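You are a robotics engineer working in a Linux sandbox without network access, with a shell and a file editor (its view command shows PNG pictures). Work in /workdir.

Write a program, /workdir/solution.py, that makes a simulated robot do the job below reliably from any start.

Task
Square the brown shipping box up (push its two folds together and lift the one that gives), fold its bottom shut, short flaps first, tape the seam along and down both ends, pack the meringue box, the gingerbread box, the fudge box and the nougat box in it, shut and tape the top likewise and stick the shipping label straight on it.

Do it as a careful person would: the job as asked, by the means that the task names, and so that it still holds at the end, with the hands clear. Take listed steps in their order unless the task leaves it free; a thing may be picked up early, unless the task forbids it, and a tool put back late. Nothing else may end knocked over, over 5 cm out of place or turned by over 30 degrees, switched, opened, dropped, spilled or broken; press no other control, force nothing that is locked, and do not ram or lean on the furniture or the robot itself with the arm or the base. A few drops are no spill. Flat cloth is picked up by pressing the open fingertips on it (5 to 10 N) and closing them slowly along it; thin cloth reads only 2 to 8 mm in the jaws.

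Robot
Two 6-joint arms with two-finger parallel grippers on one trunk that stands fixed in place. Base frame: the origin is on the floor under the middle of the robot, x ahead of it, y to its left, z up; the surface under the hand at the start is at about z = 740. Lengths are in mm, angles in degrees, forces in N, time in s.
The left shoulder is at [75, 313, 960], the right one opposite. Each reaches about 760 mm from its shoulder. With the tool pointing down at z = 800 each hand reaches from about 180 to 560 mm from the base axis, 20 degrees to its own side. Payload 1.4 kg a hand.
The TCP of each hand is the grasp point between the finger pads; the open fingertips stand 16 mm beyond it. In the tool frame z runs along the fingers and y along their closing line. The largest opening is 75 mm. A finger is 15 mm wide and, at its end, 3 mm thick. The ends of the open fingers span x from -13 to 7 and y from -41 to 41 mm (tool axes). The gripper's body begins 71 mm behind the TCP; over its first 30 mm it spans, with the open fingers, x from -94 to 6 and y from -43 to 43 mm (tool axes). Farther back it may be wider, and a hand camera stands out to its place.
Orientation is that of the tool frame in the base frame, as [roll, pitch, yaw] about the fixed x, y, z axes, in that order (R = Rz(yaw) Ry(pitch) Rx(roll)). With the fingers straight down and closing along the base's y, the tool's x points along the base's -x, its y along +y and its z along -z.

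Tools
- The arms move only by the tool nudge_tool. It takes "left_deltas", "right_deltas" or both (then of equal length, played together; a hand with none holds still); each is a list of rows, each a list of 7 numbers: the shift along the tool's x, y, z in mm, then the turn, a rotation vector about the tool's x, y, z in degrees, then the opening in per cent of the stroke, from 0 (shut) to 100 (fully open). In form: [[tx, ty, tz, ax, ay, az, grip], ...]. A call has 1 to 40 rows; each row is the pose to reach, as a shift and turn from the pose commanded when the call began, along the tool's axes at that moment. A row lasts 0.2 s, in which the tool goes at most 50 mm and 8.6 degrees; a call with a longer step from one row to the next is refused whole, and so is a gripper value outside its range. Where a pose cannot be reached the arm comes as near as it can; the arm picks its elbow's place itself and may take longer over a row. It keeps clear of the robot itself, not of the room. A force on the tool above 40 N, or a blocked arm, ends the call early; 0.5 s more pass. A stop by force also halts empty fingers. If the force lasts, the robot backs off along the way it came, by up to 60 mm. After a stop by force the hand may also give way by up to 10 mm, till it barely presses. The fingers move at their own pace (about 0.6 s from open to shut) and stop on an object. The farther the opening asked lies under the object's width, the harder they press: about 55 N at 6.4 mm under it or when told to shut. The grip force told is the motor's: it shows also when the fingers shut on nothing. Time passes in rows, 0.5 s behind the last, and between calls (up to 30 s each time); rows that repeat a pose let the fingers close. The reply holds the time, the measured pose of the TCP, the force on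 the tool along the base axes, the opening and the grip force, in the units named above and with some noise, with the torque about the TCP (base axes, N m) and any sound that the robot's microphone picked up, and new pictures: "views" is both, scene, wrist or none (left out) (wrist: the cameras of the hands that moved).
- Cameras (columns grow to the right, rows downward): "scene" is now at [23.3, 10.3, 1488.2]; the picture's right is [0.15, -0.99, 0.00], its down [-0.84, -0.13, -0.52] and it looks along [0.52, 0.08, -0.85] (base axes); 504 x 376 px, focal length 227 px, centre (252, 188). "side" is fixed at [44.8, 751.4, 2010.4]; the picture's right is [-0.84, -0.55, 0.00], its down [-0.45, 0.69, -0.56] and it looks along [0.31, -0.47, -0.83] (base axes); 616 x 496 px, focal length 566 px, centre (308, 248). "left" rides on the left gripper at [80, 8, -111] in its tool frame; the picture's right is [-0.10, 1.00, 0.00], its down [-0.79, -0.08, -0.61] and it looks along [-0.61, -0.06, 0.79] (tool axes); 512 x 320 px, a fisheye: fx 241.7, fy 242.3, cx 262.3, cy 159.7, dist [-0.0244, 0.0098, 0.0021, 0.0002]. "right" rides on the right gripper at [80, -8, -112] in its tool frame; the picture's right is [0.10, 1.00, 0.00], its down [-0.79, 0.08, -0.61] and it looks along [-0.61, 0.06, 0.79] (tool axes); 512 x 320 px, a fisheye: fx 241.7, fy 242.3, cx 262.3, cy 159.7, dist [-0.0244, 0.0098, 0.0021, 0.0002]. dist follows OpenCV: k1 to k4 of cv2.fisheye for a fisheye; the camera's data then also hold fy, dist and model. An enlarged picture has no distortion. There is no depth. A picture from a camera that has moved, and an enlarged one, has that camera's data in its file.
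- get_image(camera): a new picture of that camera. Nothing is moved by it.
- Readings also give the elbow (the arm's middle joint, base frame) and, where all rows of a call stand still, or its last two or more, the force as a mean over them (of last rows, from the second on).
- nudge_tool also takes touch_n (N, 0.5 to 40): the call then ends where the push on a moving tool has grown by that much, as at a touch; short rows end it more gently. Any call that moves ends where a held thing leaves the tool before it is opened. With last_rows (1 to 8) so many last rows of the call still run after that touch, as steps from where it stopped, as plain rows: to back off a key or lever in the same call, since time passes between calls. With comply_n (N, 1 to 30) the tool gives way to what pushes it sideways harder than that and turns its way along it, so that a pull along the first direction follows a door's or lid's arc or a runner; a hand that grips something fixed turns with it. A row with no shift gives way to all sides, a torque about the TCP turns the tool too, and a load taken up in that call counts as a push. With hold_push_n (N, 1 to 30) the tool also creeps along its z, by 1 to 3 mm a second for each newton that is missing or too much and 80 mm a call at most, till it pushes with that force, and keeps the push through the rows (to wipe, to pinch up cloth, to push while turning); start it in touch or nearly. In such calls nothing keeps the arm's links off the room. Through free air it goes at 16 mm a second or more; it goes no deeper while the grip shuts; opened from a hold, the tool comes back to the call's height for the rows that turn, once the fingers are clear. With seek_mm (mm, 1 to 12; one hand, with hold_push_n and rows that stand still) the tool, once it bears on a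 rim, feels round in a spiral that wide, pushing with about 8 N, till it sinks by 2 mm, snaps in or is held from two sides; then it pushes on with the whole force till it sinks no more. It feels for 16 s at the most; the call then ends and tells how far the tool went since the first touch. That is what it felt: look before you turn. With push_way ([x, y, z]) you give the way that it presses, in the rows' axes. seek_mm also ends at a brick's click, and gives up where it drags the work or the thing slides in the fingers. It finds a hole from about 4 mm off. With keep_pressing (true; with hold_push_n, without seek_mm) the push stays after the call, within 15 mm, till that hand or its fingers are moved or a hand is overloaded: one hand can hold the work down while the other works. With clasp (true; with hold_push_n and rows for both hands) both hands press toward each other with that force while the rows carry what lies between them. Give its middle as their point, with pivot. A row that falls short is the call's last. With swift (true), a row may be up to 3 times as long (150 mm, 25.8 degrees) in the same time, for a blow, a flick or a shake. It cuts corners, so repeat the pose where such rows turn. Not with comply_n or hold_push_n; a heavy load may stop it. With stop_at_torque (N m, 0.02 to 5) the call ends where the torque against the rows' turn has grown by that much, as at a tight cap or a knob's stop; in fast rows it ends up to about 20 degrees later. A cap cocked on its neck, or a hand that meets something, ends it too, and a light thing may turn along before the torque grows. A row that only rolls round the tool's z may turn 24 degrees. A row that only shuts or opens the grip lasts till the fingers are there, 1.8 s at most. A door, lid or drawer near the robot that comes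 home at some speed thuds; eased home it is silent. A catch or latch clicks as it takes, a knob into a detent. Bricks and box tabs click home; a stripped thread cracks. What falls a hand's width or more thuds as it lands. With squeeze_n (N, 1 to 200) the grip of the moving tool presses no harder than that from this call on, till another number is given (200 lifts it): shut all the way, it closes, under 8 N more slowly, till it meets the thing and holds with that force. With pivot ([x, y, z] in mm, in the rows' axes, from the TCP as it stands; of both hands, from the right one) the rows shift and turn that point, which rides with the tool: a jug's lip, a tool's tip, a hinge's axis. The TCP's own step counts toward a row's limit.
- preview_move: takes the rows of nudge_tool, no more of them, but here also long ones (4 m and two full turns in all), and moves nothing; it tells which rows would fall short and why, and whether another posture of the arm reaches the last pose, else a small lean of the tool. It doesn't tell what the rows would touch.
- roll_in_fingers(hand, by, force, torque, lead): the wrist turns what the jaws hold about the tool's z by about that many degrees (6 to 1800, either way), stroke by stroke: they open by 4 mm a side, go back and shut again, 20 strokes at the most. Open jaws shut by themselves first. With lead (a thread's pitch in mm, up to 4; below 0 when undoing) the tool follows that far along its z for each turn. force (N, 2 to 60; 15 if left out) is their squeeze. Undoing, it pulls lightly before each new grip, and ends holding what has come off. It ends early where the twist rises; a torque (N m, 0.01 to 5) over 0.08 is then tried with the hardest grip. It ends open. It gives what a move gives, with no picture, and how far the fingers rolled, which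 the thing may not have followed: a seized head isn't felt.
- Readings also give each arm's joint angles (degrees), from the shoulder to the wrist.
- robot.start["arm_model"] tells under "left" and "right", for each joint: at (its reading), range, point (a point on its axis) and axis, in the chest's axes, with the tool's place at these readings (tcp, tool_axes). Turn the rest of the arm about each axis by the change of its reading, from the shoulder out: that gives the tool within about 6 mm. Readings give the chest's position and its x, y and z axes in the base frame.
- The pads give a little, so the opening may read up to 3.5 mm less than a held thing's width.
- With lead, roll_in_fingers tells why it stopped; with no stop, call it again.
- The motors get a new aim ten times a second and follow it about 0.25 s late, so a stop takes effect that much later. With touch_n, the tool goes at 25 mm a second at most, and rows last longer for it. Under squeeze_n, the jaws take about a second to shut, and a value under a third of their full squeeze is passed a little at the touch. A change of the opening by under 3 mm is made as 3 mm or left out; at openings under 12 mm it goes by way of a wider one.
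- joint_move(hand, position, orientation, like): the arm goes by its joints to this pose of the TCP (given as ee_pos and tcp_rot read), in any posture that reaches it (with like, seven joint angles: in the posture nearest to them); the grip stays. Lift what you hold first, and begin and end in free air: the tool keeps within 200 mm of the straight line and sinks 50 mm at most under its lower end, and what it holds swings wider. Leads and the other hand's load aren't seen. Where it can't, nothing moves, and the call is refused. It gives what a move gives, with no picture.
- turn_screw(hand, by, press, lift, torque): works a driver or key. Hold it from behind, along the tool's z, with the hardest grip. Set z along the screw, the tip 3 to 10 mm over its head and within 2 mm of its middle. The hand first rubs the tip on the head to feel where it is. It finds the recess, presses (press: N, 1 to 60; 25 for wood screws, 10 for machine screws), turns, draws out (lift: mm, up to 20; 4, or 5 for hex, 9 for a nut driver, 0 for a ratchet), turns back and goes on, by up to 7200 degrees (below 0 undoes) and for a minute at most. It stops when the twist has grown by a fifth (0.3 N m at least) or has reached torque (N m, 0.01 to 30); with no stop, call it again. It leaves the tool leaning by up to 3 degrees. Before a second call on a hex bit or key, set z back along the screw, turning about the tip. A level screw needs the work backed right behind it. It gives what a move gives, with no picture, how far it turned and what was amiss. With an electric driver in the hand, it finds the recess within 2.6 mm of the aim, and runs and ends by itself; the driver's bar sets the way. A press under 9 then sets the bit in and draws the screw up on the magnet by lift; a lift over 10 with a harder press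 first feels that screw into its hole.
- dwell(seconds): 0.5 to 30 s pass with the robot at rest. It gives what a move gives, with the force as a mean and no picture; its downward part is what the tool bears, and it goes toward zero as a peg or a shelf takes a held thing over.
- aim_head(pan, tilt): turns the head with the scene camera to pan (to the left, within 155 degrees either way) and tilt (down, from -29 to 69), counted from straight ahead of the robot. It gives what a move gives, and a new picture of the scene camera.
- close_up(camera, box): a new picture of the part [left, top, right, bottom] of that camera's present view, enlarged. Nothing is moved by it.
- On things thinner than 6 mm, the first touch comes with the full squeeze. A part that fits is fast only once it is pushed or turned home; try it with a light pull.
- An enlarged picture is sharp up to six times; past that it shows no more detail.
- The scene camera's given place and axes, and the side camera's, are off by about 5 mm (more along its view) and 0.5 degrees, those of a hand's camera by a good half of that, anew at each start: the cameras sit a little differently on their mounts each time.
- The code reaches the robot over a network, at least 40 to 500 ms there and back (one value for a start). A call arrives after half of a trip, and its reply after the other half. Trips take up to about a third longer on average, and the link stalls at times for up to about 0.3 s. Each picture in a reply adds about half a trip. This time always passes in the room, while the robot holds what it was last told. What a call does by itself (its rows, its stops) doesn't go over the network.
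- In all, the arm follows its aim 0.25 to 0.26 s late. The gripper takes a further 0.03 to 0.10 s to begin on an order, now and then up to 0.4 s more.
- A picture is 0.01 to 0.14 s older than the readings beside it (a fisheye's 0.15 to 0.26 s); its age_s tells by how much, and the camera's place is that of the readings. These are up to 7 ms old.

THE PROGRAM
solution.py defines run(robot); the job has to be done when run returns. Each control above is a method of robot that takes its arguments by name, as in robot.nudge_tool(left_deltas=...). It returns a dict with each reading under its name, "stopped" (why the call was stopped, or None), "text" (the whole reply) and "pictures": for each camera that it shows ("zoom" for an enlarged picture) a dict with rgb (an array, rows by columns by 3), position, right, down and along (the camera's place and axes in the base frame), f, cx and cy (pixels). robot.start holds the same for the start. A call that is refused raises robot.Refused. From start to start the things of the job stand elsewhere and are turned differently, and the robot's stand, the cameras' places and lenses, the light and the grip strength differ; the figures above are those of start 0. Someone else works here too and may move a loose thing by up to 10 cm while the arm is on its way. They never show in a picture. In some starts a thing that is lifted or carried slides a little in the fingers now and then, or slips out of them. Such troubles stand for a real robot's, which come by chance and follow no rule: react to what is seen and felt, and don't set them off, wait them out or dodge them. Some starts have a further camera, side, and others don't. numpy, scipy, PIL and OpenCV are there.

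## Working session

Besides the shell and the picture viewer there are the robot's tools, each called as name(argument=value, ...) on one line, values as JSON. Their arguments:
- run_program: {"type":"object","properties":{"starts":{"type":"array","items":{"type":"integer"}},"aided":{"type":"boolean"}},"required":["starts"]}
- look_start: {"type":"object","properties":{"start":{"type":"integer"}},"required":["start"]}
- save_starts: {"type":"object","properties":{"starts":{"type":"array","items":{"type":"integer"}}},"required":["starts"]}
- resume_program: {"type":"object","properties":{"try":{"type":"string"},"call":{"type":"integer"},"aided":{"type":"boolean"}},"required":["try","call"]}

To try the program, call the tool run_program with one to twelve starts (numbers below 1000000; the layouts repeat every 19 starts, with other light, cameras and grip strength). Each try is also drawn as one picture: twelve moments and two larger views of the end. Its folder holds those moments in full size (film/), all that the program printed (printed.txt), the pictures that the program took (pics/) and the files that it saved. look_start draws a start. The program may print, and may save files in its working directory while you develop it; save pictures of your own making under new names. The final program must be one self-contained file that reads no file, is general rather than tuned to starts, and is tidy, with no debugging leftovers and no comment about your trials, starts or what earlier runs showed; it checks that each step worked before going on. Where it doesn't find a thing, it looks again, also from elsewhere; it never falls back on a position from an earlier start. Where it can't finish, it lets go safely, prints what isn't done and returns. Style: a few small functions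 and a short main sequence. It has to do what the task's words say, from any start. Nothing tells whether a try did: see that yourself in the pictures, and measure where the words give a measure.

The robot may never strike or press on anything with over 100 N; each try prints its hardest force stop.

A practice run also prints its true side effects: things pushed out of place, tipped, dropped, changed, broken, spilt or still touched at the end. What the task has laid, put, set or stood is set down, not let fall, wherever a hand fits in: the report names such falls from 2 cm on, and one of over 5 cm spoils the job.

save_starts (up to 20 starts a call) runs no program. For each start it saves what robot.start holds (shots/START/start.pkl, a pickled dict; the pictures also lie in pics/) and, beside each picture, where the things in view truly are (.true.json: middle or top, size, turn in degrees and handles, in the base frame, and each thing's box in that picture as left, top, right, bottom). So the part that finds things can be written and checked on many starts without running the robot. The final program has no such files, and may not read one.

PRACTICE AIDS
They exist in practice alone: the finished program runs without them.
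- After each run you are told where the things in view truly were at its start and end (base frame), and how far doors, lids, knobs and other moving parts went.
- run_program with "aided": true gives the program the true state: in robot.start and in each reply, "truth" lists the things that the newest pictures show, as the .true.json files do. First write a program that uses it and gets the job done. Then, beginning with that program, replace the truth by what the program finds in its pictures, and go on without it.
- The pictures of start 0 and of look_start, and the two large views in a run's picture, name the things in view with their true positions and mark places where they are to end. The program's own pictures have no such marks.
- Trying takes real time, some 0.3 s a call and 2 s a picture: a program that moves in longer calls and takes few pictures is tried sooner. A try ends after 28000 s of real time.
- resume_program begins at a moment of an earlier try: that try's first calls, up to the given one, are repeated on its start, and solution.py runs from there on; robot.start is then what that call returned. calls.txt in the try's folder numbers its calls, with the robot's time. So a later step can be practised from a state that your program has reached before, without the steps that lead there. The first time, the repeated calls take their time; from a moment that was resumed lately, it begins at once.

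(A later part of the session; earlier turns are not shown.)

```bash
cd /workdir; cat src/c_robot.py
```

```text
# ---------------------------------------------------------------- the arms

JOINTS = [0, 1, 3, 4, 5, 6]                           # the readings that belong to real joints
STIFFNESS = np.radians([80, 80, 80, 12, 12, 12]) * 1000  # N mm per degree
FRICTION = np.array([0.3, 0.9, 0.9, 0.9, 0.9, 0.7])   # degrees by which a joint trails its command
STUCK = np.array([2.5, 3.6, 3.3, 5.5, 5.5, 5.5])      # and by which it does so only when the arm is held back
HOME = np.array([0.0, 0, 90, 0, 90, 0])               # upper arm upright, hand straight ahead
PARKED = np.array([-42.0, 0, 95, 75, 90, 0])
CARRYING = np.array([-35.0, 0, 85, 10, 60, 0])        # parked with the gun
SHOWN = np.array([[26, 54, 48, 79, 90, 35], [-17, 40, 66, 75, 38, -102], [-27, 36, 70, 67, 42, 16],
                  [-39, 6, 125, 54, 45, 1], [1, 1, 103, 76, 90, 44], [8, -23, 131, 43, 36, -66],
                  [6, -43, 159, 13, 36, -87], [44, -10, 153, -38, 56, -68], [24, 21, 115, -27, 39, -56],
                  [20, 30, 90, 35, 50, -30]], float)   # postures in which the head sees both fingertips
TIP = 16.0                                            # a hand's frame lies this far beyond the TCP
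FREE = np.zeros(3)
OTHER, WAYS = {"left": "right", "right": "left"}, {"left": 1, "right": -1}
ROOM = [block(np.eye(4), (100, -900, 0), (1000, 900, TABLE + 75)),   # what lies on the table, and the easel behind
        block(shift(630, 0, TABLE) @ turn(Y, 30), (0, -450, 0), (300, 450, 300))]
TRUNK = [block(np.eye(4), (-100, -425, 0), (152, 425, 853)), block(np.eye(4), (-40, -35, 0), (30, 35, 1600)),
         block(np.eye(4), (-100, -130, 1380), (140, 130, 1600)),
         *(block(shift(y=y), (0, -32, 0), (106, 32, 1000)) for y in (-300, 300))]
BULK = np.array([(-44, 0, -176, 41), (90, 0, -139, 26), *((x, way * y, z, r) for way in (1, -1) for x, y, z, r in (
    (-77, 40, -77, 36), (-7, 45, -68, 32), (-6, 32, -19, 29)))])   # the balls of a hand that the robot keeps off its trunk


class Miss(Exception):
    """A step didn't work."""


def check(condition, trouble):
    if not condition:
        raise Miss(trouble)


def hand(tip, toward=0, pitch=90, roll=0, lean=0):
    """A hand frame whose fingers point along this heading and so far down, leaning to the right.

    Unrolled, the camera is below the hand; a roll of 90 takes it to the left.
    """
    return frame(tip) @ turn(Z, toward) @ turn(X, lean) @ turn(Y, 90 + pitch) @ turn(Z, roll)


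def hand_blocks(T, opening=75):
    """The room that a hand takes up."""
    side = opening / 2
    return [block(T, low, high) for low, high in (
        ((-30, -side - 8, -35), (6, side + 8, 0)), ((-65, -side - 18, -60), (6, side + 18, -35)),
        ((-100, -side - 42, -125), (8, side + 42, -60)), ((-80, -36, -250), (0, 36, -125)),
        ((0, -25, -160), (112, 25, -105)))]


def hand_balls(opening):
    """Balls (x, y, z, radius) that cover a hand."""
    finger = np.array([(0, 1, -4, 5), (-6, 3, -20, 9), (0, 5, -38, 7), (-31, 5, -39, 8), (-45, 8, -55, 10),
                       (-4, 12, -72, 11), (-85, 10, -82, 14)]) + (0, opening / 2, 0, 0)
    side = np.vstack([finger, (-80, 30, -105, 18), (-45, 30, -105, 18), (-10, 30, -105, 18)])
    return np.vstack([side, side * (1, -1, 1, 1), (-45, 0, -140, 40), (25, 0, -150, 10), (50, 0, -145, 10),
                      (88, 0, -130, 26)])


def carried(T, balls):
    return np.c_[at(T, balls[:, :3]), balls[:, 3]]


def clearance(balls, blocks):
    """The least gap between balls and blocks; below 0 where they overlap."""
    gaps = [np.inf]
    for T, half in blocks:
        d = np.abs((balls[:, :3] - T[:3, 3]) @ T[:3, :3]) - half
        gaps.append((np.linalg.norm(np.maximum(d, 0), axis=1) + np.minimum(d.max(1), 0) - balls[:, 3]).min())
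    return min(gaps)


def spacing(balls, others):
    """The least gap between two sets of balls."""
    return (np.linalg.norm(balls[:, None, :3] - others[:, :3], axis=2) - balls[:, 3:] - others[:, 3]).min()


def easiest(options, trouble):
    """The earliest of the options that gives about as little trouble as any."""
    best = (np.inf, None)
    for i, option in enumerate(options):
        if best[0] > 8 * i / len(options):
            best = min(best, (trouble(option) + 8 * i / len(options), i))
    log("easiest", best[1], [o for o in options[best[1]] if np.ndim(o) == 0] if isinstance(options[0], tuple) else options[best[1]] if np.ndim(options[0]) == 0 else "", round(best[0], 1))
    return options[best[1]]


class Arm:
    """One arm: its geometry, how far it truly is from its readings, and what it was last told."""

    def __init__(self, start, side):
        model, chest = start["arm_model"][side], np.array(start["chest position"])
        self.zero, self.limits = np.array(model["at"])[JOINTS], (np.array(model["range"])[JOINTS] + (1, -1)).T
        self.limits[0, 2] = 16                        # the elbow is never told to go quite straight
        self.pivots, self.axes = np.array(model["point"])[JOINTS] + chest, unit(np.array(model["axis"])[JOINTS])
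        self.tool = aim(model["tcp"] + chest, *np.array(model["tool_axes"])[[2, 0]])
        self.home = self.chain(HOME)
        self.error = np.zeros(9)                      # joint offsets and a shift of the shoulder
        self.read = self.goal = self.told = np.array(start[side + "_joint angles"])[JOINTS]
        self.lead, self.bias = np.zeros(6), np.zeros(6)
        self.push, self.trim, self.grip = np.zeros(3), np.zeros(3), 100.0
        self.camera = moved(inv(self.chain(self.read)[0]), start["pictures"][side])
        self.borne, self.middle, self.margin, self.adrift = 0, FREE, 13, False
        self.hold()

    def hold(self, name=None, grasp=np.eye(4), balls=(), weight=0, middle=FREE, point=FREE):
        """Note what the hand holds, and in which grasp.

        In the thing's frame, balls cover it, its weight acts at middle, and it pushes at point.
        """
        self.thing, self.grasp, self.held = name, grasp, carried(inv(grasp), np.reshape(balls, (-1, 4)))
        self.weight, self.point = weight, at(inv(grasp), point)
        if weight:
            self.middle = at(inv(grasp), middle)

    def chain(self, q):
        """The TCP's frame, the joints' places and their axes, as the robot reckons them."""
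        T, pivots, axes = np.eye(4), [], []
        for pivot, axis, angle in zip(self.pivots, self.axes, q - self.zero):
            pivots.append(at(T, pivot))
            axes.append(T[:3, :3] @ axis)
            T = T @ turn(axis, angle, pivot)
        return T @ self.tool, np.array(pivots), np.array(axes)

    def pose(self, q):
        """Where the hand truly is at these readings."""
        return frame(self.error[6:]) @ self.chain(q + self.error[:6])[0] @ shift(z=TIP)

    def jacobian(self, q, point):
        """How far a point of the hand moves for a degree of each joint."""
        T, pivots, axes = self.chain(q + self.error[:6])
        return np.radians(np.cross(axes, at(T, TIP * Z + point) - pivots)).T

    def solve(self, T):
        """The readings that put the hand at T, and by how much T lies beyond the arm's length."""
        home, (base, shoulder, elbow, pitch, yaw, roll), axes = self.home
        motion, hand_way = frame(-self.error[6:]) @ T @ inv(home @ shift(z=TIP)), axes[0, 2]
        wrist = at(motion, (yaw[0], roll[1], roll[2])) - base
        down, left, spin = Rotation.from_matrix((turn(Z, -heading(wrist)) @ motion)[:3, :3]).as_euler("YZX", True)
        upper, fore, span = (complex(v[0], v[2]) for v in (
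            elbow - shoulder, pitch - elbow, (np.hypot(*wrist[:2]), 0, wrist[2]) + base - shoulder
            - (yaw - pitch)[0] * np.array([cos(down), 0, -sin(down)])))
        bend = np.arccos(np.clip((abs(span) ** 2 - abs(upper) ** 2 - abs(fore) ** 2) / abs(2 * upper * fore), -1, 1))
        first = np.angle((abs(upper) + abs(fore) * np.exp(-1j * bend)) * upper / span, True)
        second = np.degrees(bend) + np.angle(fore / upper, True)
        q = HOME + (hand_way * heading(wrist), first, second, down - first - second, -hand_way * left, hand_way * spin)
        return q - self.error[:6], max(abs(span) - abs(upper) - abs(fore) + 4, 0)

    def joints(self, T):
        """The readings that bring the hand to T, or nearly so."""
        q, beyond = self.solve(T)
        near = np.clip(q, *self.limits)
        if beyond > 2 or (near != q).any(): unreach("", round(beyond), q)
        check(beyond < 30 and np.abs(near - q).max() < 20, "an arm can't get there")
        return near

    def effort(self, A, B):
        """How long a move is, in millimetres or what takes as long in turns of the hand and the joints."""
        far, angle = apart(A, B)
        return max(far, 5 * angle, 6 * np.abs(self.solve(A)[0] - self.solve(B)[0]).max())

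    def leeway(self, q):
        """How far the hand and what it holds stay from the trunk."""
        return clearance(carried(self.chain(q)[0] @ shift(z=TIP), np.vstack([BULK, self.held])), TRUNK)

    def strain(self, path):
        """How ill a list of poses suits the arm: 0 if all are easy, over 14 if one can't be reached."""
        worst = 0
        for T in np.reshape(path, (-1, 4, 4)):
            q, beyond = self.solve(T)
            room = np.minimum(q - self.limits[0], self.limits[1] - q).min()
            worst = max(worst, beyond + max(13 - room, 0) + max(self.margin - self.leeway(q), 0))
        return worst

    def give(self, q):
        """How far the soft joints must be told beyond q to bear the load and push as wanted."""
        torques = self.push @ self.jacobian(q, self.point) + self.borne * self.jacobian(q, self.middle)[2]
        return np.degrees(torques) / STIFFNESS

    def firmer(self, most):
        """The push, up to most, that takes up the better part of what the tip lags behind its goal."""
        J = self.jacobian(self.goal, self.point)
        softness = J * np.degrees(1 / STIFFNESS) @ J.T + np.eye(3)
        push = self.push + 0.8 * np.linalg.solve(softness, at(self.pose(self.goal) - self.pose(self.read), self.point))
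        return push * min(1, most / (np.linalg.norm(push) + 1e-9))

    def catch_up(self, force, most):
        """Trim the push, up to most, by what the tip lags behind its goal across the force; returns that lag."""
        J = self.jacobian(self.goal, self.point)
        across = np.eye(3) - np.outer(force, force) / (force @ force + 1e-9)
        lag = across @ at(self.pose(self.goal) - self.pose(self.read), self.point)
        self.trim = across @ (self.trim + 0.7 * np.linalg.solve(J * np.degrees(1 / STIFFNESS) @ J.T + np.eye(3), lag))
        self.trim *= min(1, most / (np.linalg.norm(self.trim) + 1e-9))
        return np.linalg.norm(lag)

    def command(self, q):
        """The command that brings the arm to q, ahead of it by the joints' friction."""
        self.lead, self.goal = np.clip(self.lead + 6 * (q - self.goal), -FRICTION, FRICTION), q
        return np.clip(q + self.lead + self.bias + self.give(q), *self.limits)

    def balls(self, q, opening=None):
        T, pivots, _ = self.chain(q + self.error[:6])
        links = np.vstack([np.linspace(pivots[1:3], pivots[2:4], 7).reshape(-1, 3), pivots[4:]])
        own = carried(T @ shift(z=TIP), np.vstack([hand_balls(0.75 * self.grip if opening is None else opening), self.held]))
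        return carried(frame(self.error[6:]), np.vstack([np.c_[links, np.full(len(links), 44)], own]))

    def blocks(self):
        pivots = self.chain(self.read + self.error[:6])[1] + self.error[6:]
        links = [block(aim(a, b - a, X + Y), (-42, -42, -35), (42, 42, np.linalg.norm(b - a) + 35))
                 for a, b in zip(pivots[1:5], pivots[2:])]
        return links + hand_blocks(self.pose(self.read), 0.75 * self.grip)


class Rig:
    """The robot, moved by true poses of its fingertips."""

    def __init__(self, robot):
        self.robot, self.last = robot, robot.start
        self.arms = {side: Arm(robot.start, side) for side in HANDS}
        self.camera, self.camera_error = robot.start["pictures"]["scene"], np.eye(4)
        self.places, self.shapes, self.rooms = {}, {}, {}   # by name, a thing's frame, its shape and the blocks round it
        self.sounds, self.berths = "", list(BERTHS)
        self.lifting = self.gun_home = None                 # the grasp that lifted the gun, and from where
        self.taken = None                                   # the pose in which a sweet box was taken

    def remember(self, name, T, shape, room=None):
        self.places[name], self.shapes[name], self.rooms[name] = T, shape, placed(T, room or shape.solids)
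        return T

    def around(self, *but):
        """The blocks round the things on the table."""
        return [b for name, blocks in self.rooms.items() if name not in but for b in blocks]

    def note(self, reply):
        self.last = reply
        self.sounds += "".join(line for line in reply["text"].splitlines() if "heard" in line)
        for side, arm in self.arms.items():
            arm.read = np.array(reply[side + "_joint angles"])[JOINTS]
        return reply

    def pose(self, side):
        return self.arms[side].pose(self.arms[side].read)

    def goal(self, side):
        return self.arms[side].pose(self.arms[side].goal)

    def opening(self, side):
        return self.last[side + "_opening"]

    def anchor(self, side):
        """Tell the arm to stay where it is, so that its command is known; close to the robot's body that has to wait."""
        arm = self.arms[side]
        arm.lead, arm.bias, arm.push, arm.adrift = np.zeros(6), np.zeros(6), FREE, False
        arm.goal, arm.told = arm.read, arm.read + arm.give(arm.read)
        T = arm.chain(arm.told)[0]
        angles = Rotation.from_matrix(T[:3, :3]).as_euler("xyz", degrees=True)
        try:
            self.note(self.robot.joint_move(hand=side, position=T[:3, 3].tolist(), orientation=angles.tolist()))
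        except self.robot.Refused:
            log("anchor refused")
            arm.adrift = True

    def take_up(self):
        """Tell the arms bit by bit to bear what they now hold: a sudden change would pass for a blocked arm."""
        arms = {side: arm for side, arm in self.arms.items() if abs(arm.weight - arm.borne) > 0.1}
        for share in (0.5, 1) if arms else ():
            for arm in arms.values():
                arm.borne += share * (arm.weight - arm.borne)
            self.play({side: np.linspace(arm.told, arm.command(arm.goal), 6)[1:] for side, arm in arms.items()})

    def play(self, commands, **options):
        """Send equally long lists of joint commands as rows, split where a step is too long."""
        rows = {side: [] for side in commands}
        for step in zip(*commands.values()):
            ends = {side: ((rows[side] or [self.arms[side].told])[-1], q) for side, q in zip(commands, step)}
            size = max(np.max(np.array(apart(*map(self.arms[side].pose, pair))) / (46, 7.8))
                       for side, pair in ends.items())
            for side, (a, b) in ends.items():
< truncated lines 281-298 >
...e(self, paths, speed=150, push=None):
        """Take the hands through their lists of poses, straight from one to the next, at speed mm/s.

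        push gives for a hand the force that its tip is to exert by the end of the first leg.
        """
        self.take_up()
        paths = {side: [self.goal(side), *np.reshape(path, (-1, 4, 4))] for side, path in paths.items()}
        commands = {side: [] for side in paths}
        for leg in zip(*(zip(path, path[1:]) for path in paths.values())):
            size = max(self.arms[side].effort(*ends) for side, ends in zip(paths, leg))
            changes = [max(np.linalg.norm(force - self.arms[side].push) / 1.2, 3) for side, force in (push or {}).items()]
            count = int(max([size / (0.2 * speed)] + changes)) + 1
            for side, ends in zip(paths, leg):
                arm = self.arms[side]
                pushes = np.linspace(arm.push, (push or {}).get(side, arm.push), count + 1)
                for i in range(1, count + 1):
                    arm.push = pushes[i]
                    commands[side].append(arm.command(arm.joints(between(*ends, i / count))))
            push = None
        self.play(commands)

    def reach(self, poses, forces=None, most=6, within=3, speed=40):
        """Move to poses, pushing up to most newtons harder till the tips are within so many mm of them.

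        forces gives for a hand the force with which it bears on the work: that way the work stops it.
        """
        forces = {side: np.array((forces or {}).get(side, FREE), float) for side in poses}
        for _ in range(4):
            self.move(poses, speed, {side: forces[side] + self.arms[side].trim for side in poses})
            if max([self.arms[side].catch_up(forces[side], most) for side in poses]) < within:
                return True
        return False

    def touch(self, poses):
        """Lower the hands step by step till they stall on what lies at about these poses; returns how far above those."""
        heights, before = {}, dict.fromkeys(poses, np.inf)
        for z in range(-4, -35, -6):
            going = {side: T for side, T in poses.items() if side not in heights}
            self.move({side: [shift(z=z) @ T] * 2 for side, T in going.items()}, 30)
            for side, T in going.items():
                height = self.pose(side)[2, 3] - T[2, 3]
                if height > z + 7 and height > before[side] - 2:
                    heights[side] = height
                before[side] = height
            if len(heights) == len(poses):
                self.move({side: shift(z=heights[side]) @ T for side, T in poses.items()}, 30)
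                log("touch", z, {side: round(float(h), 1) for side, h in heights.items()})
                return heights
        raise Miss("the fingers touch nothing")

    def bear(self, poses, forces):
        """Push on what lies at about these poses, and stay where that stops the hands; returns their shifts from the poses."""
        self.move(poses, 30, {side: forces[side] * Z / 2 for side in poses})
        self.move({side: [T] * 2 for side, T in poses.items()}, 30, forces)
        shifts = {side: frame(self.pose(side)[:3, 3] - T[:3, 3]) for side, T in poses.items()}
        log("bear", {side: S[:3, 3] for side, S in shifts.items()})
        self.move({side: shifts[side] @ T for side, T in poses.items()}, 30)
        return shifts

    def press(self, side, force):
        """Stay, and push with this force."""
        self.arms[side].trim = FREE
        self.move({side: self.goal(side)}, push={side: force})

    def ease(self, paths, speed=60):
        """Move, and stop pushing."""
        for side in paths:
            self.arms[side].trim = FREE
        self.move(paths, speed, dict.fromkeys(paths, FREE))

    def trouble(self, side, poses, blocks, opening):
        """How ill these poses suit the arm, and how much too near to the blocks they take it."""
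        arm = self.arms[side]
        gap = min(clearance(arm.balls(arm.solve(T)[0], opening), blocks) for T in poses)
        return arm.strain(poses) + max(12 - gap, 0)

    def swing(self, postures):
        """Take the arms to these joint angles, each joint at an even pace."""
        count = int(max(np.abs(q - self.arms[side].goal).max() for side, q in postures.items()) / 6) + 1
        steps = {side: np.linspace(self.arms[side].goal, q, count + 1)[1:] for side, q in postures.items()}
        self.play({side: [self.arms[side].command(q) for q in steps[side]] for side in steps})

    def route(self, side, end):
        """Joint angles on the way to end that keep clear of the things, the other arm and the trunk."""
        arm, other = self.arms[side], self.arms[OTHER[side]]
        blocks, others = ROOM + self.around(), other.balls(other.goal)

        def gap(q):
            balls = arm.balls(q)
            return min(clearance(balls, blocks), spacing(balls, others) - 10, arm.leeway(q) + 5)

        def steps(vias):
            stops = [arm.goal, *vias, end]
            return np.vstack([np.linspace(a, b, int(np.abs(b - a).max() / 5) + 2)[1:] for a, b in zip(stops, stops[1:])])

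        def cost(vias):
            path = steps(vias)
            gone = np.cumsum(np.abs(np.diff(path, axis=0, prepend=[arm.goal]))[:, :4].max(1))
            wanted = np.minimum(30, np.minimum(first + gone, last + gone[-1] - gone)) - 3
            return sum(max(want - gap(q), 0) for want, q in zip(wanted, path)), len(path)

        first, last, random = gap(arm.goal), gap(end), np.random.default_rng(0)
        line, best = np.linspace(arm.goal, end, 6)[[1, 4]], ((np.inf, 0), None)
        for i in range(150):
            vias = line - 9 * i * np.array([0, 1, 0, -0.5, 0, 0]) if i < 5 else best[1] + random.normal(0, 7, (2, 6))
            vias = np.clip(vias, *arm.limits)
            best = min(best, (cost(vias), vias), key=lambda b: b[0][0] + b[0][1] / 4)
            if best[0][0] < 4:
                break
        if i > 5: log("route", side, i, best[0], first, last)
        return steps(best[1])

    def travel(self, targets):
        """Take each hand in turn through free air to a pose, or to joint angles."""
        self.take_up()
        for side, target in targets.items():
            arm = self.arms[side]
            end = arm.joints(target) if np.ndim(target) == 2 else target
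            arm.push = arm.trim = FREE
            self.play({side: [arm.command(q) for q in self.route(side, end)]})

    def parked(self, side):
        return CARRYING if self.arms[side].thing == GUN else PARKED

    def busy(self, sides):
        return [side for side in sides if np.abs(self.arms[side].goal - self.parked(side)).max() > 3]

    def park(self, *sides):
        for side in self.busy(sides or HANDS):
            self.travel({side: self.parked(side)})
            if self.arms[side].adrift:
                self.anchor(side)

    def withdraw(self):
        """Stop pushing, let go of all that isn't carried, lift the hands clear and park them."""
        busy = self.busy(HANDS)
        for side in reversed(busy):
            arm = self.arms[side]
            if self.opening(side) < 8 and arm.thing != LABEL:
                arm.hold()
            if arm.push.any():
                arm.goal = arm.read
                self.ease({side: self.pose(side)})
        for side in sorted(busy, key=lambda side: self.arms[side].weight):
            arm, T = self.arms[side], self.pose(side)
            if not arm.thing:
                self.grip({side: min(self.opening(side) + 16, 75)})
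            backs = (T @ shift(z=z) for z in (-50, -25) if T[2, 2] > -0.65 and not arm.thing)
            T = next((back for back in backs if arm.strain(back) < 14), T)
            rises = np.linspace(np.clip(TABLE + 290 - T[2, 3], 40, 260), 0, 9)
            rise = next((z for z in rises if arm.strain(shift(z=z) @ T) < 10), 0)
            self.ease({side: [T, shift(z=rise) @ T]}, 90)
            self.park(side)

    def settle(self, *sides):
        """In free air, correct the commands till the hands stand where they should."""
        for tries in range(7):
            commands = {}
            for side in sides:
                arm = self.arms[side]
                miss, far = arm.goal - arm.read, apart(self.pose(side), self.goal(side))[0]
                stuck = (np.abs(arm.told - arm.read - arm.give(arm.goal)) > STUCK).any()
                if tries and far > 6: log("settle", side, tries, round(far), miss, arm.told - arm.read - arm.give(arm.goal))
                if tries and stuck and far > 6 or tries == 6 and far > 16:
                    arm.bias = np.zeros(6)
                    raise Miss(f"something is in the way of the {side} hand")
                if far > 5 or tries < 4 and (far > 1.5 or np.abs(miss).max() > 0.7):
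                    miss = np.clip(miss, -STUCK / 2, STUCK / 2)
                    off = np.abs(miss) > 0.15
                    lead = np.where(off, FRICTION * np.sign(miss), arm.lead)
                    q = arm.told + off * (miss + 0.8 * (lead - arm.lead) * (lead * arm.lead <= 0))
                    arm.lead, arm.bias = lead, q - arm.goal - lead - arm.give(arm.goal)
                    commands[side] = [np.clip(q, *arm.limits)] * 2
            if not commands:
                return
            self.play(commands)

    def grip(self, openings, squeeze=200):
        """Open or shut the fingers to so many millimetres."""
        for side, opening in openings.items():
            self.arms[side].grip = float(np.clip(opening / 0.75, 0, 100))
        self.play({side: [self.arms[side].told] * 4 for side in openings}, squeeze_n=squeeze)

    def rest(self, seconds=0.6):
        self.note(self.robot.dwell(seconds=seconds))

    def look(self, point, radius, side=None):
        """A close-up of what lies within radius of a point, from the head or from the hand on one side."""
        point, error, view = np.array(point, float), self.camera_error, moved(self.camera_error, self.camera)
        if side:
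            arm, tcp = self.arms[side], self.pose(side) @ shift(z=-TIP)
            error, view = tcp @ inv(arm.chain(arm.read)[0]), moved(tcp, arm.camera)
        size, pixel = np.array(view["rgb"].shape[1::-1]), project(view, point)
        half = np.minimum(size / size[1] * radius * scale(view, point), size / 2).astype(int)
        if side:
            off = (pixel - size / 2) / view["f"]
            pixel = size / 2 + view["f"] * unit(off) * np.arctan(np.linalg.norm(off))
        middle = np.clip(pixel, half, size - half).astype(int)
        reply = self.robot.close_up(camera=side or "scene", box=np.r_[middle - half, middle + half].tolist())
        return moved(error, reply["pictures"]["zoom"])

    def blocks(self):
        """The parts of the robot that may hide something from the head."""
        return [block(np.eye(4), (0, -420, 0), (168, 420, 835))] + [b for arm in self.arms.values() for b in arm.blocks()]


# ---------------------------------------------------------------- calibration

def finger_corners(side, opening):
    """The corners of the last 36 mm of a finger in the hand's frame: four at its tip, then four behind."""
    section = np.array([[5, 0, 0], [-6, 0, 0], [5, 2.5, 0], [-6, 2, 0],
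                        [5.5, 0, -36], [-37, 0, -36], [5.5, 9.5, -36], [-37, 9, -36]])
    return (section + (0, opening / 2, 0)) * (1, side, 1)


def finger_match(picture, corners, reach):
    """How well a dark finger with these corners fits, for every shift of up to reach pixels."""
    pixels = project(picture, corners)
    low = np.floor(pixels.min(0)).astype(int) - 8
    size = np.ceil(pixels.max(0)).astype(int) + 8 - low
    shape, root = np.zeros(size[::-1] * 3, np.uint8), np.ones(size[::-1], np.uint8)
    cv2.fillConvexPoly(shape, cv2.convexHull((((pixels - low) * 3 + 1) * 16).astype(np.int32)), 255, shift=4)
    cv2.fillConvexPoly(root, cv2.convexHull((pixels[4:] - low).astype(np.int32)), 0)
    shape = cv2.GaussianBlur(cv2.resize(shape, tuple(size), interpolation=cv2.INTER_AREA) / 255, (0, 0), 1)
    weight = np.clip(cv2.distanceTransform(root, cv2.DIST_L2, 3) / 8 - 0.5, 0, 1)
    outline = (-np.dstack(np.gradient(shape)) * weight[..., None]).astype(np.float32)
    slope = np.dstack(np.gradient(cv2.GaussianBlur(np.log(picture["rgb"].max(2) + np.float32(10)), (0, 0), 0.8)))
    slope /= np.linalg.norm(slope, axis=2, keepdims=True) + 0.1
    window = cv2.warpAffine(slope, np.c_[np.eye(2), reach - low], tuple(size + 2 * reach))
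    return cv2.matchTemplate(window, outline, cv2.TM_CCORR) / np.linalg.norm(outline, axis=2).sum()


def find_fingertips(picture, T, opening, reach, slack):
    """The pixels of both fingertips, sought within reach mm of the pose T; None if they don't show."""
    reach, slack = (int(mm * scale(picture, T[:3, 3])) for mm in (reach, slack))
    fingers = [at(T, finger_corners(side, opening)) for side in (-1, 1)]
    fits = [finger_match(picture, corners, reach + slack) for corners in fingers]
    both = sum(cv2.dilate(fit, np.ones((2 * slack + 1,) * 2)) for fit in fits)[slack:-slack, slack:-slack]
    u, v = cv2.minMaxLoc(cv2.GaussianBlur(both, (0, 0), 2))[3]
    peaks = [cv2.minMaxLoc(fit[v:v + 2 * slack + 1, u:u + 2 * slack + 1]) for fit in fits]
    if min(peak[1] for peak in peaks) < 0.33:
        return None
    return np.array([project(picture, corners[:4].mean(0)) + peak[3] + (u, v) - reach - slack
                     for corners, peak in zip(fingers, peaks)])


def fit_arm(arm, views):
    """Find an arm's errors from (readings, opening, picture) views of its fingertips; True if they agree."""
    def misses(error):
        arm.error, found = error, []
        for q, opening, picture, pixels in seen:
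            tips = at(arm.pose(q), [finger_corners(side, opening)[:4].mean(0) for side in (-1, 1)])
            miss = (project(picture, tips) - pixels) / scale(picture, tips[0])
            found += [miss.mean(0), (miss[0] - miss[1]) / 0.6]
        return np.concatenate(found + [error / (1, 1.5, 1.5, 4, 3, 3, 20, 10, 8)])

    for reach, slack in ((38, 5), (12, 3), (4, 2)):
        seen = [(q, opening, picture, find_fingertips(picture, arm.pose(q), opening, reach, slack))
                for q, opening, picture in views]
        seen = [view for view in seen if view[3] is not None]
        fit = least_squares(misses, arm.error, loss="soft_l1")
        arm.error = fit.x
    log("cal", len(seen), fit.fun[:-9].std(), fit.x)
    return len(seen) >= 6 and np.median(np.abs(fit.fun)) < 1.5


def calibrate(rig, side):
    """Show a hand to the head in several postures, and learn how far it is from its readings."""
    views = []
    rig.grip({side: 75})
    for q in SHOWN:
        rig.swing({side: q})
        rig.rest()
        views.append((rig.arms[side].read, rig.opening(side), rig.look(rig.pose(side)[:3, 3], 80)))
    rig.swing({side: PARKED})
    check(fit_arm(rig.arms[side], views), f"the {side} fingertips can't be made out")
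```

```bash
cd /workdir; sed -n 272,302p src/c_robot.py; cat src/d_a_things.py src/d_b_box.py
```

```text
    def play(self, commands, **options):
        """Send equally long lists of joint commands as rows, split where a step is too long."""
        rows = {side: [] for side in commands}
        for step in zip(*commands.values()):
            ends = {side: ((rows[side] or [self.arms[side].told])[-1], q) for side, q in zip(commands, step)}
            size = max(np.max(np.array(apart(*map(self.arms[side].pose, pair))) / (46, 7.8))
                       for side, pair in ends.items())
            for side, (a, b) in ends.items():
                rows[side] += list(np.linspace(a, b, int(size) + 2)[1:])
        for first in range(0, len(rows[side]), 40):
            deltas = {}
            for side in rows:
                arm, part = self.arms[side], rows[side][first:first + 40]
                base = inv(arm.chain(arm.told)[0])
                deltas[side + "_deltas"] = [[*D[:3, 3].tolist(), *rotvec(D).tolist(), arm.grip]
                                            for D in (base @ arm.chain(q)[0] for q in part)]
                arm.told = part[-1]
            reply = self.note(self.robot.nudge_tool(**deltas, **options))
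            if reply["stopped"] or "short" in reply["text"]:
                log("STOP", reply["stopped"], [line for line in reply["text"].splitlines() if "short" in line], [(self.arms[h].goal, self.arms[h].told - self.arms[h].read, reply[h + "_force"]) for h in rows])
                for side in rows:
                    self.arms[side].margin += 4 * (self.arms[side].leeway(self.arms[side].read) < 30)
                    self.anchor(side)
                raise Miss(reply["stopped"] or "an arm can't get there")

    def move(self, paths, speed=150, push=None):
        """Take the hands through their lists of poses, straight from one to the next, at speed mm/s.

        push gives for a hand the force that its tip is to exert by the end of the first leg.
        """

# ---------------------------------------------------------------- finding things

# A shape has edges, blocks that fill it, patches of colour, and the height of its frame when it lies about.
Shape = namedtuple("Shape", "lines solids patches level")
# Tints as they differ from the table's.
RED, GREEN, YELLOW, BLUE = (0.55, 0.05, -0.55), (-0.26, -0.1, -0.6), (0.17, -0.42, -0.35), (-0.26, 0.32, -0.55)
WHITE, DARK = (-0.13, 0.18, 0.35), (-0.14, 0.19, -0.95)

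GRID = np.stack(np.meshgrid(np.arange(130, 850, 2.0), np.arange(-800, 800, 2.0), TABLE), -1)[:, :, 0]

BOX, GUN, LABEL = "shipping box", "tape gun", "shipping label"
SWEETS = {"meringue box": ((100, 50, 42), RED), "gingerbread box": ((105, 48, 34), GREEN),
          "fudge box": ((75, 45, 30), YELLOW), "nougat box": ((80, 40, 28), BLUE)}
# The gun's frame lies in the middle of its handle: x toward the roller, z up as it lies on the table.
ROLL, ROLLER = np.array([121.0, 24, 0]), np.array([229.0, -34, 0])


def oblong(x, y, z=0):
    return outline(np.array([(x, y, z), (-x, y, z), (-x, -y, z), (x, -y, z)], float))


def ring(middle, radius, count=24):
    return outline(np.array([middle + radius * level(360 * i / count) for i in range(count)]))


def sweet_shape(size, colour):
    """A coloured box with a white label; its frame lies under its middle."""
    x, y, z = np.multiply(size, (0.5, 0.5, 1))
    solid = [block(np.eye(4), (-x, -y, 0), (x, y, z))]
    return Shape(block_edges(solid), solid, [(colour, oblong(x - 2, y - 2, z)), (WHITE, oblong(x - 12, y - 11, z))], 0)


def gun_shape():
    handle = [block(np.eye(4), (-64, -11, -16), (64, 11, 16))]
    drums = [block(frame(middle) @ turn(Z, angle), (-0.9 * radius, -0.37 * radius, -24), (0.9 * radius, 0.37 * radius, 24))
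             for middle, radius in ((ROLL, 54), (ROLLER, 12)) for angle in (0, 45, 90, 135)]
    plate, top = [block(np.eye(4), (150, -36, -29), (225, 0, 20))], ROLL + 24 * Z
    lines = block_edges(handle) + ring(top, 54) + ring(top, 38) + ring(ROLL - 24 * Z, 54) + ring(ROLLER + 25 * Z, 12, 8)
    patches = [(RED, oblong(55, 4, 16)), (RED, ring(top, 28)), (YELLOW, ring(top, 46))]
    return Shape(lines, handle + drums + plate, patches, 29)


def label_shape():
    """The label on its feeder; its frame has x toward its top, away from the end that overhangs."""
    rim = [(np.array([-20, y, 0]), np.array([70, y, 0])) for y in (-48, 48)] + [(np.array([66, -40, 0]), np.array([66, 40, 0]))]
    return Shape(oblong(57, 38), [block(np.eye(4), (-34, -59, -75), (86, 59, -0.5))],
                 [(WHITE, oblong(51, 33)), (DARK, rim)], 75)


SHAPES = {LABEL: label_shape(), GUN: gun_shape(), **{name: sweet_shape(*sweet) for name, sweet in SWEETS.items()}}


def table_tint(picture):
    return np.nanmedian(tints(picture, GRID[100:-100:5, 60:260:5]), (0, 1))


def spot(picture, shape):
    """The three level poses at which a shape's patches best match a picture's colours, with how well (0 to 1)."""
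    usual, layers = table_tint(picture), []
    for colour, lines in shape.patches:
        points = dotted(lines, 4)[0]
        off = (tints(picture, GRID + (shape.level + points[0, 2]) * Z) - usual - colour) / (0.15, 0.15, 0.45)
        layers.append((np.pad(np.nan_to_num(np.exp(-(off ** 2).sum(2) / 2)), 110).astype(np.float32), points))
    rows, columns = GRID.shape[:2]
    scores = np.ones((48, rows, columns), np.float32)
    for i, score in enumerate(scores):
        for likeness, points in layers:
            cells = np.rint(at(turn(Z, 7.5 * i), points[::2]) / 2).astype(int) + 110
            score *= sum(likeness[v:v + rows, u:u + columns] for u, v, _ in cells) / len(cells)
    found = []
    for _ in range(3):
        i, v, u = np.unravel_index(scores.argmax(), scores.shape)
        found.append((frame(GRID[v, u] + shape.level * Z) @ turn(Z, 7.5 * i), scores[i, v, u] ** (1 / len(layers))))
        scores[:, max(v - 20, 0):v + 20, max(u - 20, 0):u + 20] = 0
    return found


def middle(T, shape):
    """The middle of a shape and a radius that takes it in."""
    ends = at(T, np.reshape(shape.lines, (-1, 3)))
    low, high = ends.min(0), ends.max(0)
    return (low + high) / 2, np.linalg.norm(high - low) / 2


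def survey(rig):
    return [rig.look((450, y, TABLE), 290) for y in (380, -400, 0)]


def pick_out(rig, name, pictures):
    """Note where these pictures show a thing best; False if none shows it."""
    shape, things, sightings = SHAPES[name], rig.around(name), [(0.27, None)]
    for picture in pictures:
        edges, others = Edges(picture), things + rig.blocks() * int(picture["position"][0] < 100)
        for guess, match in spot(picture, shape):
            if match > max(score for score, _ in sightings) and not hidden(picture, at(guess, [20 * Z]), things)[0]:
                T, fit = locate(edges, shape.lines, guess, (8, 8, 0, 0, 0, 8), shape.solids, others)
                sightings.append((match * fit * (fit > 0.6), T))
    score, T = max(sightings, key=lambda sighting: sighting[0])
    if T is not None:
        log("found", name, T[:3, 3], round(heading(T[:3, 0]), 1), round(score, 2))
        rig.remember(name, T, shape)
    return T is not None


def find(rig, name):
    """Look for a thing round its last place and then all over the table, from the head and from the parked hands."""
    point, radius = middle(rig.places.get(name, shift(400, 0, TABLE)), SHAPES[name])
    check(any(pick_out(rig, name, [rig.look(point, radius + 100, side)]) for side in (None, HANDS[int(point[1] < 0)]))
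          or pick_out(rig, name, survey(rig))
          or pick_out(rig, name, [rig.look((450, 440 * way, TABLE), 290, side) for side, way in WAYS.items()]),
          f"the {name} is nowhere to be seen")
    return rig.places[name]


def confirm(rig, name, side=None):
    """With the hands on their way, check from the head or from a hand that a thing is still there; returns how it shows."""
    place, shape = rig.places[name], rig.shapes[name]
    point, radius = middle(place, shape)
    rig.rest()
    edges, others = Edges(rig.look(point, radius + 30, side)), [] if side else rig.blocks()
    (N, near), (T, far) = (locate(edges, shape.lines, place, (mm, mm, 0, 0, 0, mm / 2), shape.solids, others) for mm in (5, 40))
    log("confirm", name, (inv(place) @ N)[:2, 3], round(near, 2), (inv(place) @ T)[:2, 3], round(far, 2))
    check(near > max(0.22 if name == BOX else 0.42, 0.8 * far), f"the {name} isn't where it was")
    return N

# ---------------------------------------------------------------- the box

# The box's frame: x along the seam, y across it, z out of the end that is worked on.
LONG, SHORT, DEEP, FLAP, CARD = 110.0, 80.0, 50.5, 80.5, 4.0
LID = DEEP + CARD / 2                                 # how far a shut end lies from the middle


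def walls(skew=90):
    """The frames of front, right, back and left wall (y inward), with their half widths."""
    lean = SHORT * np.array([cos(skew), sin(skew), 0])
    return [(frame(-lean), LONG), (shift(LONG) @ turn(Z, skew), SHORT),
            (frame(lean) @ turn(Z, 180), LONG), (shift(-LONG) @ turn(Z, 180 + skew), SHORT)]


def flap_frame(wall, fold, end=1, skew=90):
    """The frame at a flap's crease: z toward its free edge, y out of its inner face."""
    W, _ = walls(skew)[wall]
    return W @ turn(Y, 90 - 90 * end) @ shift(0, -CARD / 2, DEEP - CARD * (wall % 2)) @ turn(X, -fold)


def flap_block(wall, fold, end=1, skew=90):
    half = walls()[wall][1] - CARD
    return block(flap_frame(wall, fold, end, skew), (-half, -CARD / 2, 0), (half, CARD / 2, FLAP))


def box_blocks(near=(0,) * 4, far=(0,) * 4, skew=90):
    """The box's panels, with the flaps of its two ends folded by these angles."""
    panels = [block(W, (-half, -CARD, -DEEP + CARD * (i % 2)), (half, 0, DEEP - CARD * (i % 2)))
              for i, (W, half) in enumerate(walls(skew))]
    return panels + [flap_block(i, folds[i], end, skew) for end, folds in ((1, near), (-1, far)) for i in range(4)]


# A bench frame lies on the table under the lying box: x away from the robot, y toward the left fold.
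# A seat is a level frame at the standing box's middle: y along the seam, x away from the robot.
FOLD, SLOT, BRIM = LONG + SHORT, LONG - SHORT, DEEP + FLAP
STANDING = aim((0, 0, 0), Z, -Y)
FOLDING, TAPING = (405, 15), (442, 67)                # distance and turn of the box for each kind of work
# How the four flaps of an end may stand.
OPEN, TUCKED, HALF, CREASED, SHUT = (0,) * 4, (0, 81, 0, 81), (0, 86, 48, 86), (44, 88, 52, 88), (90,) * 4
LOPSIDED = (0, 81, 0, 0), (0, 0, 0, 81)


def box_shape(T, level, upper=OPEN, lower=OPEN, skew=90):
    """The box as a shape; its patches are the panels that have the colour of card, which its floor hasn't."""
    solids = placed(T, box_blocks(upper, lower, skew))
    return Shape(block_edges(solids), solids, solids[:8] if lower == SHUT else solids, level)


def lying(skew):
    return box_shape(aim((0, SHORT * (1 - cos(skew)), CARD + SHORT * sin(skew)), -X, -Y), 0, skew=skew)


def standing(upper, lower, skew=90):
    return box_shape(STANDING, LID if lower == SHUT else BRIM, upper, lower, skew)


def silhouette(picture, blocks):
    """Where blocks show in a picture, at a quarter of its size."""
    mask = np.zeros(np.array(picture["rgb"].shape[:2]) // 4, np.float32)
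    for T, half in blocks:
        corners = np.clip(project(picture, at(T, CORNERS * half)), -5000, 5000) - 1.5
        cv2.fillConvexPoly(mask, cv2.convexHull(corners.astype(np.int32)), 1, shift=2)
    return mask


def floor(picture):
    """A block that covers what shows in front of the table's edge."""
    light = tints(picture, GRID[150:-150:5, :106])[..., 2]
    steps = np.flatnonzero(np.nanmedian(light[:, 6:] - light[:, :-6], 0) > 0.15)
    return block(np.eye(4), (100, -900, TABLE - 1), (GRID[0, max(steps, default=25) + 3, 0], 900, TABLE))


def card_map(rig, picture):
    """At a quarter of a picture's size: 1 where it shows card, -1 where it doesn't, 0 where that can't be told."""
    seen = 1 - silhouette(picture, rig.blocks() + [floor(rig.camera)])
    light = np.log(cv2.resize(picture["rgb"], seen.shape[::-1], interpolation=cv2.INTER_AREA) + np.float32(1))
    table = table_tint(rig.camera)
    warmth, shade = light[..., 0] - light[..., 2] - table[0] + table[1], np.maximum(table[2] - light.mean(2) - 0.35, 0)
    return np.float32(np.clip((warmth + 0.22 * shade - 0.08) / 0.025, -1, 1) * (warmth < 0.3) * seen)


def cover_card(picture, card, shape, T):
    """Slide a shape over the table to where it covers most card and least else; returns that amount and its pose."""
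    for reach in (45, 10):
        mask, middle = silhouette(picture, placed(T, shape.patches)), T[:3, 3]
        _, cover, _, step = cv2.minMaxLoc(cv2.matchTemplate(np.pad(card, reach), mask, cv2.TM_CCORR))
        pixels = (project(picture, middle + np.array([X, Y])) - project(picture, middle)).T
        T = shift(*np.linalg.solve(pixels, 4 * (np.array(step) - reach))) @ T
    return cover, T


def search(rig, shapes):
    """Look for the box near its last place, then all over the table.

    Returns the key of the shape that it has, its pose and the edges of the picture that shows it.
    """
    place = rig.places.get(BOX, shift(400, 0, TABLE))
    for radius, turns in ((215, 2), (420, 8), (215, 1)):
        picture = rig.look((*place[:2, 3], TABLE + 70), radius)
        edges, card, found = Edges(picture), card_map(rig, picture), []
        for key, shape in shapes.items():
            last = shift(z=TABLE + shape.level - place[2, 3]) @ place
            covers = (cover_card(picture, card, shape, last @ turn(Z, 8 * i)) for i in range(-turns, turns + 1))
            T = max(covers, key=lambda cover: cover[0])[1]
            T, fit = max((locate(edges, shape.lines, guess, (12, 12, 0, 0, 0, 10), shape.solids, rig.blocks())
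                          for guess in [T] + [last] * int(apart(T, last)[0] > 12)), key=lambda found: found[1])
            covered = card * silhouette(picture, placed(T, shape.patches))
            found.append((covered.sum(), covered.sum() / (np.abs(covered).sum() + 1), fit, key, T))
        most = max(1, *(cover for cover, *_ in found))
        _, pure, fit, key, T = max(found, key=lambda f: f[0] / most + f[2])
        log("search", key, T[:3, 3], round(heading(T[:3, 0]), 1), round(fit, 2), round(pure, 2), " ".join("%s:%.2f" % (f[3], f[0] / most + f[2]) for f in sorted(found, key=lambda f: -f[0] / most - f[2])[:3]))
        if radius < 300 and fit > 0.28 and pure > 0.3 and np.linalg.norm((T - place)[:2, 3]) < 70:
            return key, T, edges
        place = T
    raise Miss("the box can't be made out")


def find_lying(rig, skews):
    """The bench frame of the lying box, and which of these angles its walls make."""
    skew, bench, _ = search(rig, {skew: lying(skew) for skew in skews})
    return rig.remember(BOX, bench, lying(skew)), skew


def flap_angle(rig, edges, seat, wall, upper, lower):
    """How far one of the upper flaps is folded."""
    def seen(angle):
        solids = placed(seat @ STANDING, box_blocks(upper[:wall] + (angle,) + upper[wall + 1:], lower))
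        lines, blocks = block_edges(solids[4 + wall:5 + wall]), solids + rig.blocks()
        likely = 1 - abs(angle - upper[wall]) / 90
        return likely * shown(edges, lines[4:], blocks) * (0.3 + shown(edges, lines[0:3:2], blocks))

    return max((angle for angle in range(-12, 94, 3) if abs(angle - upper[wall]) < 46), key=seen)


def find_box(rig, lower, *uppers):
    """The seat of the standing box whose upper flaps stand about as in one of these ways, and their true angles."""
    upper, guess, edges = search(rig, {upper: standing(upper, lower) for upper in uppers})
    loose = {SHUT: (), HALF: (0, 2), CREASED: (0, 2)}.get(upper, range(4))
    upper = tuple(flap_angle(rig, edges, guess, wall, upper, lower) if wall in loose else upper[wall] for wall in range(4))
    shapes = [standing(upper, lower, skew) for skew in (90, 86, 94, 98)]
    seat, fit, shape = max(((*locate(edges, shape.lines, guess, (6, 6, 0, 0, 0, 5), shape.solids, rig.blocks()), shape)
                            for shape in shapes), key=lambda found: found[1])
    log("flaps", upper, seat[:3, 3], round(heading(seat[:3, 0]), 1), round(fit, 2))
    return rig.remember(BOX, seat, shape, [box_room(upper)]), upper


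def box_room(upper=OPEN):
    top = DEEP + CARD + FLAP * cos(min(upper))
    return block(np.eye(4), (-SHORT - CARD, -LONG - CARD, -BRIM), (SHORT + CARD, LONG + CARD, top))


def station(rig, x, yaw, height):
    """The seat at this distance, turn and height that leaves the box room to turn among the other things."""
    def crowded(y):
        return max(25 - clearance(np.array([(422, y, TABLE + 20, 150)]), rig.around(BOX)), 0)

    return shift(x, easiest((-5, 5, -15, 15, -25, 25, -35, 35, -45), crowded), TABLE + height) @ turn(Z, yaw)
```

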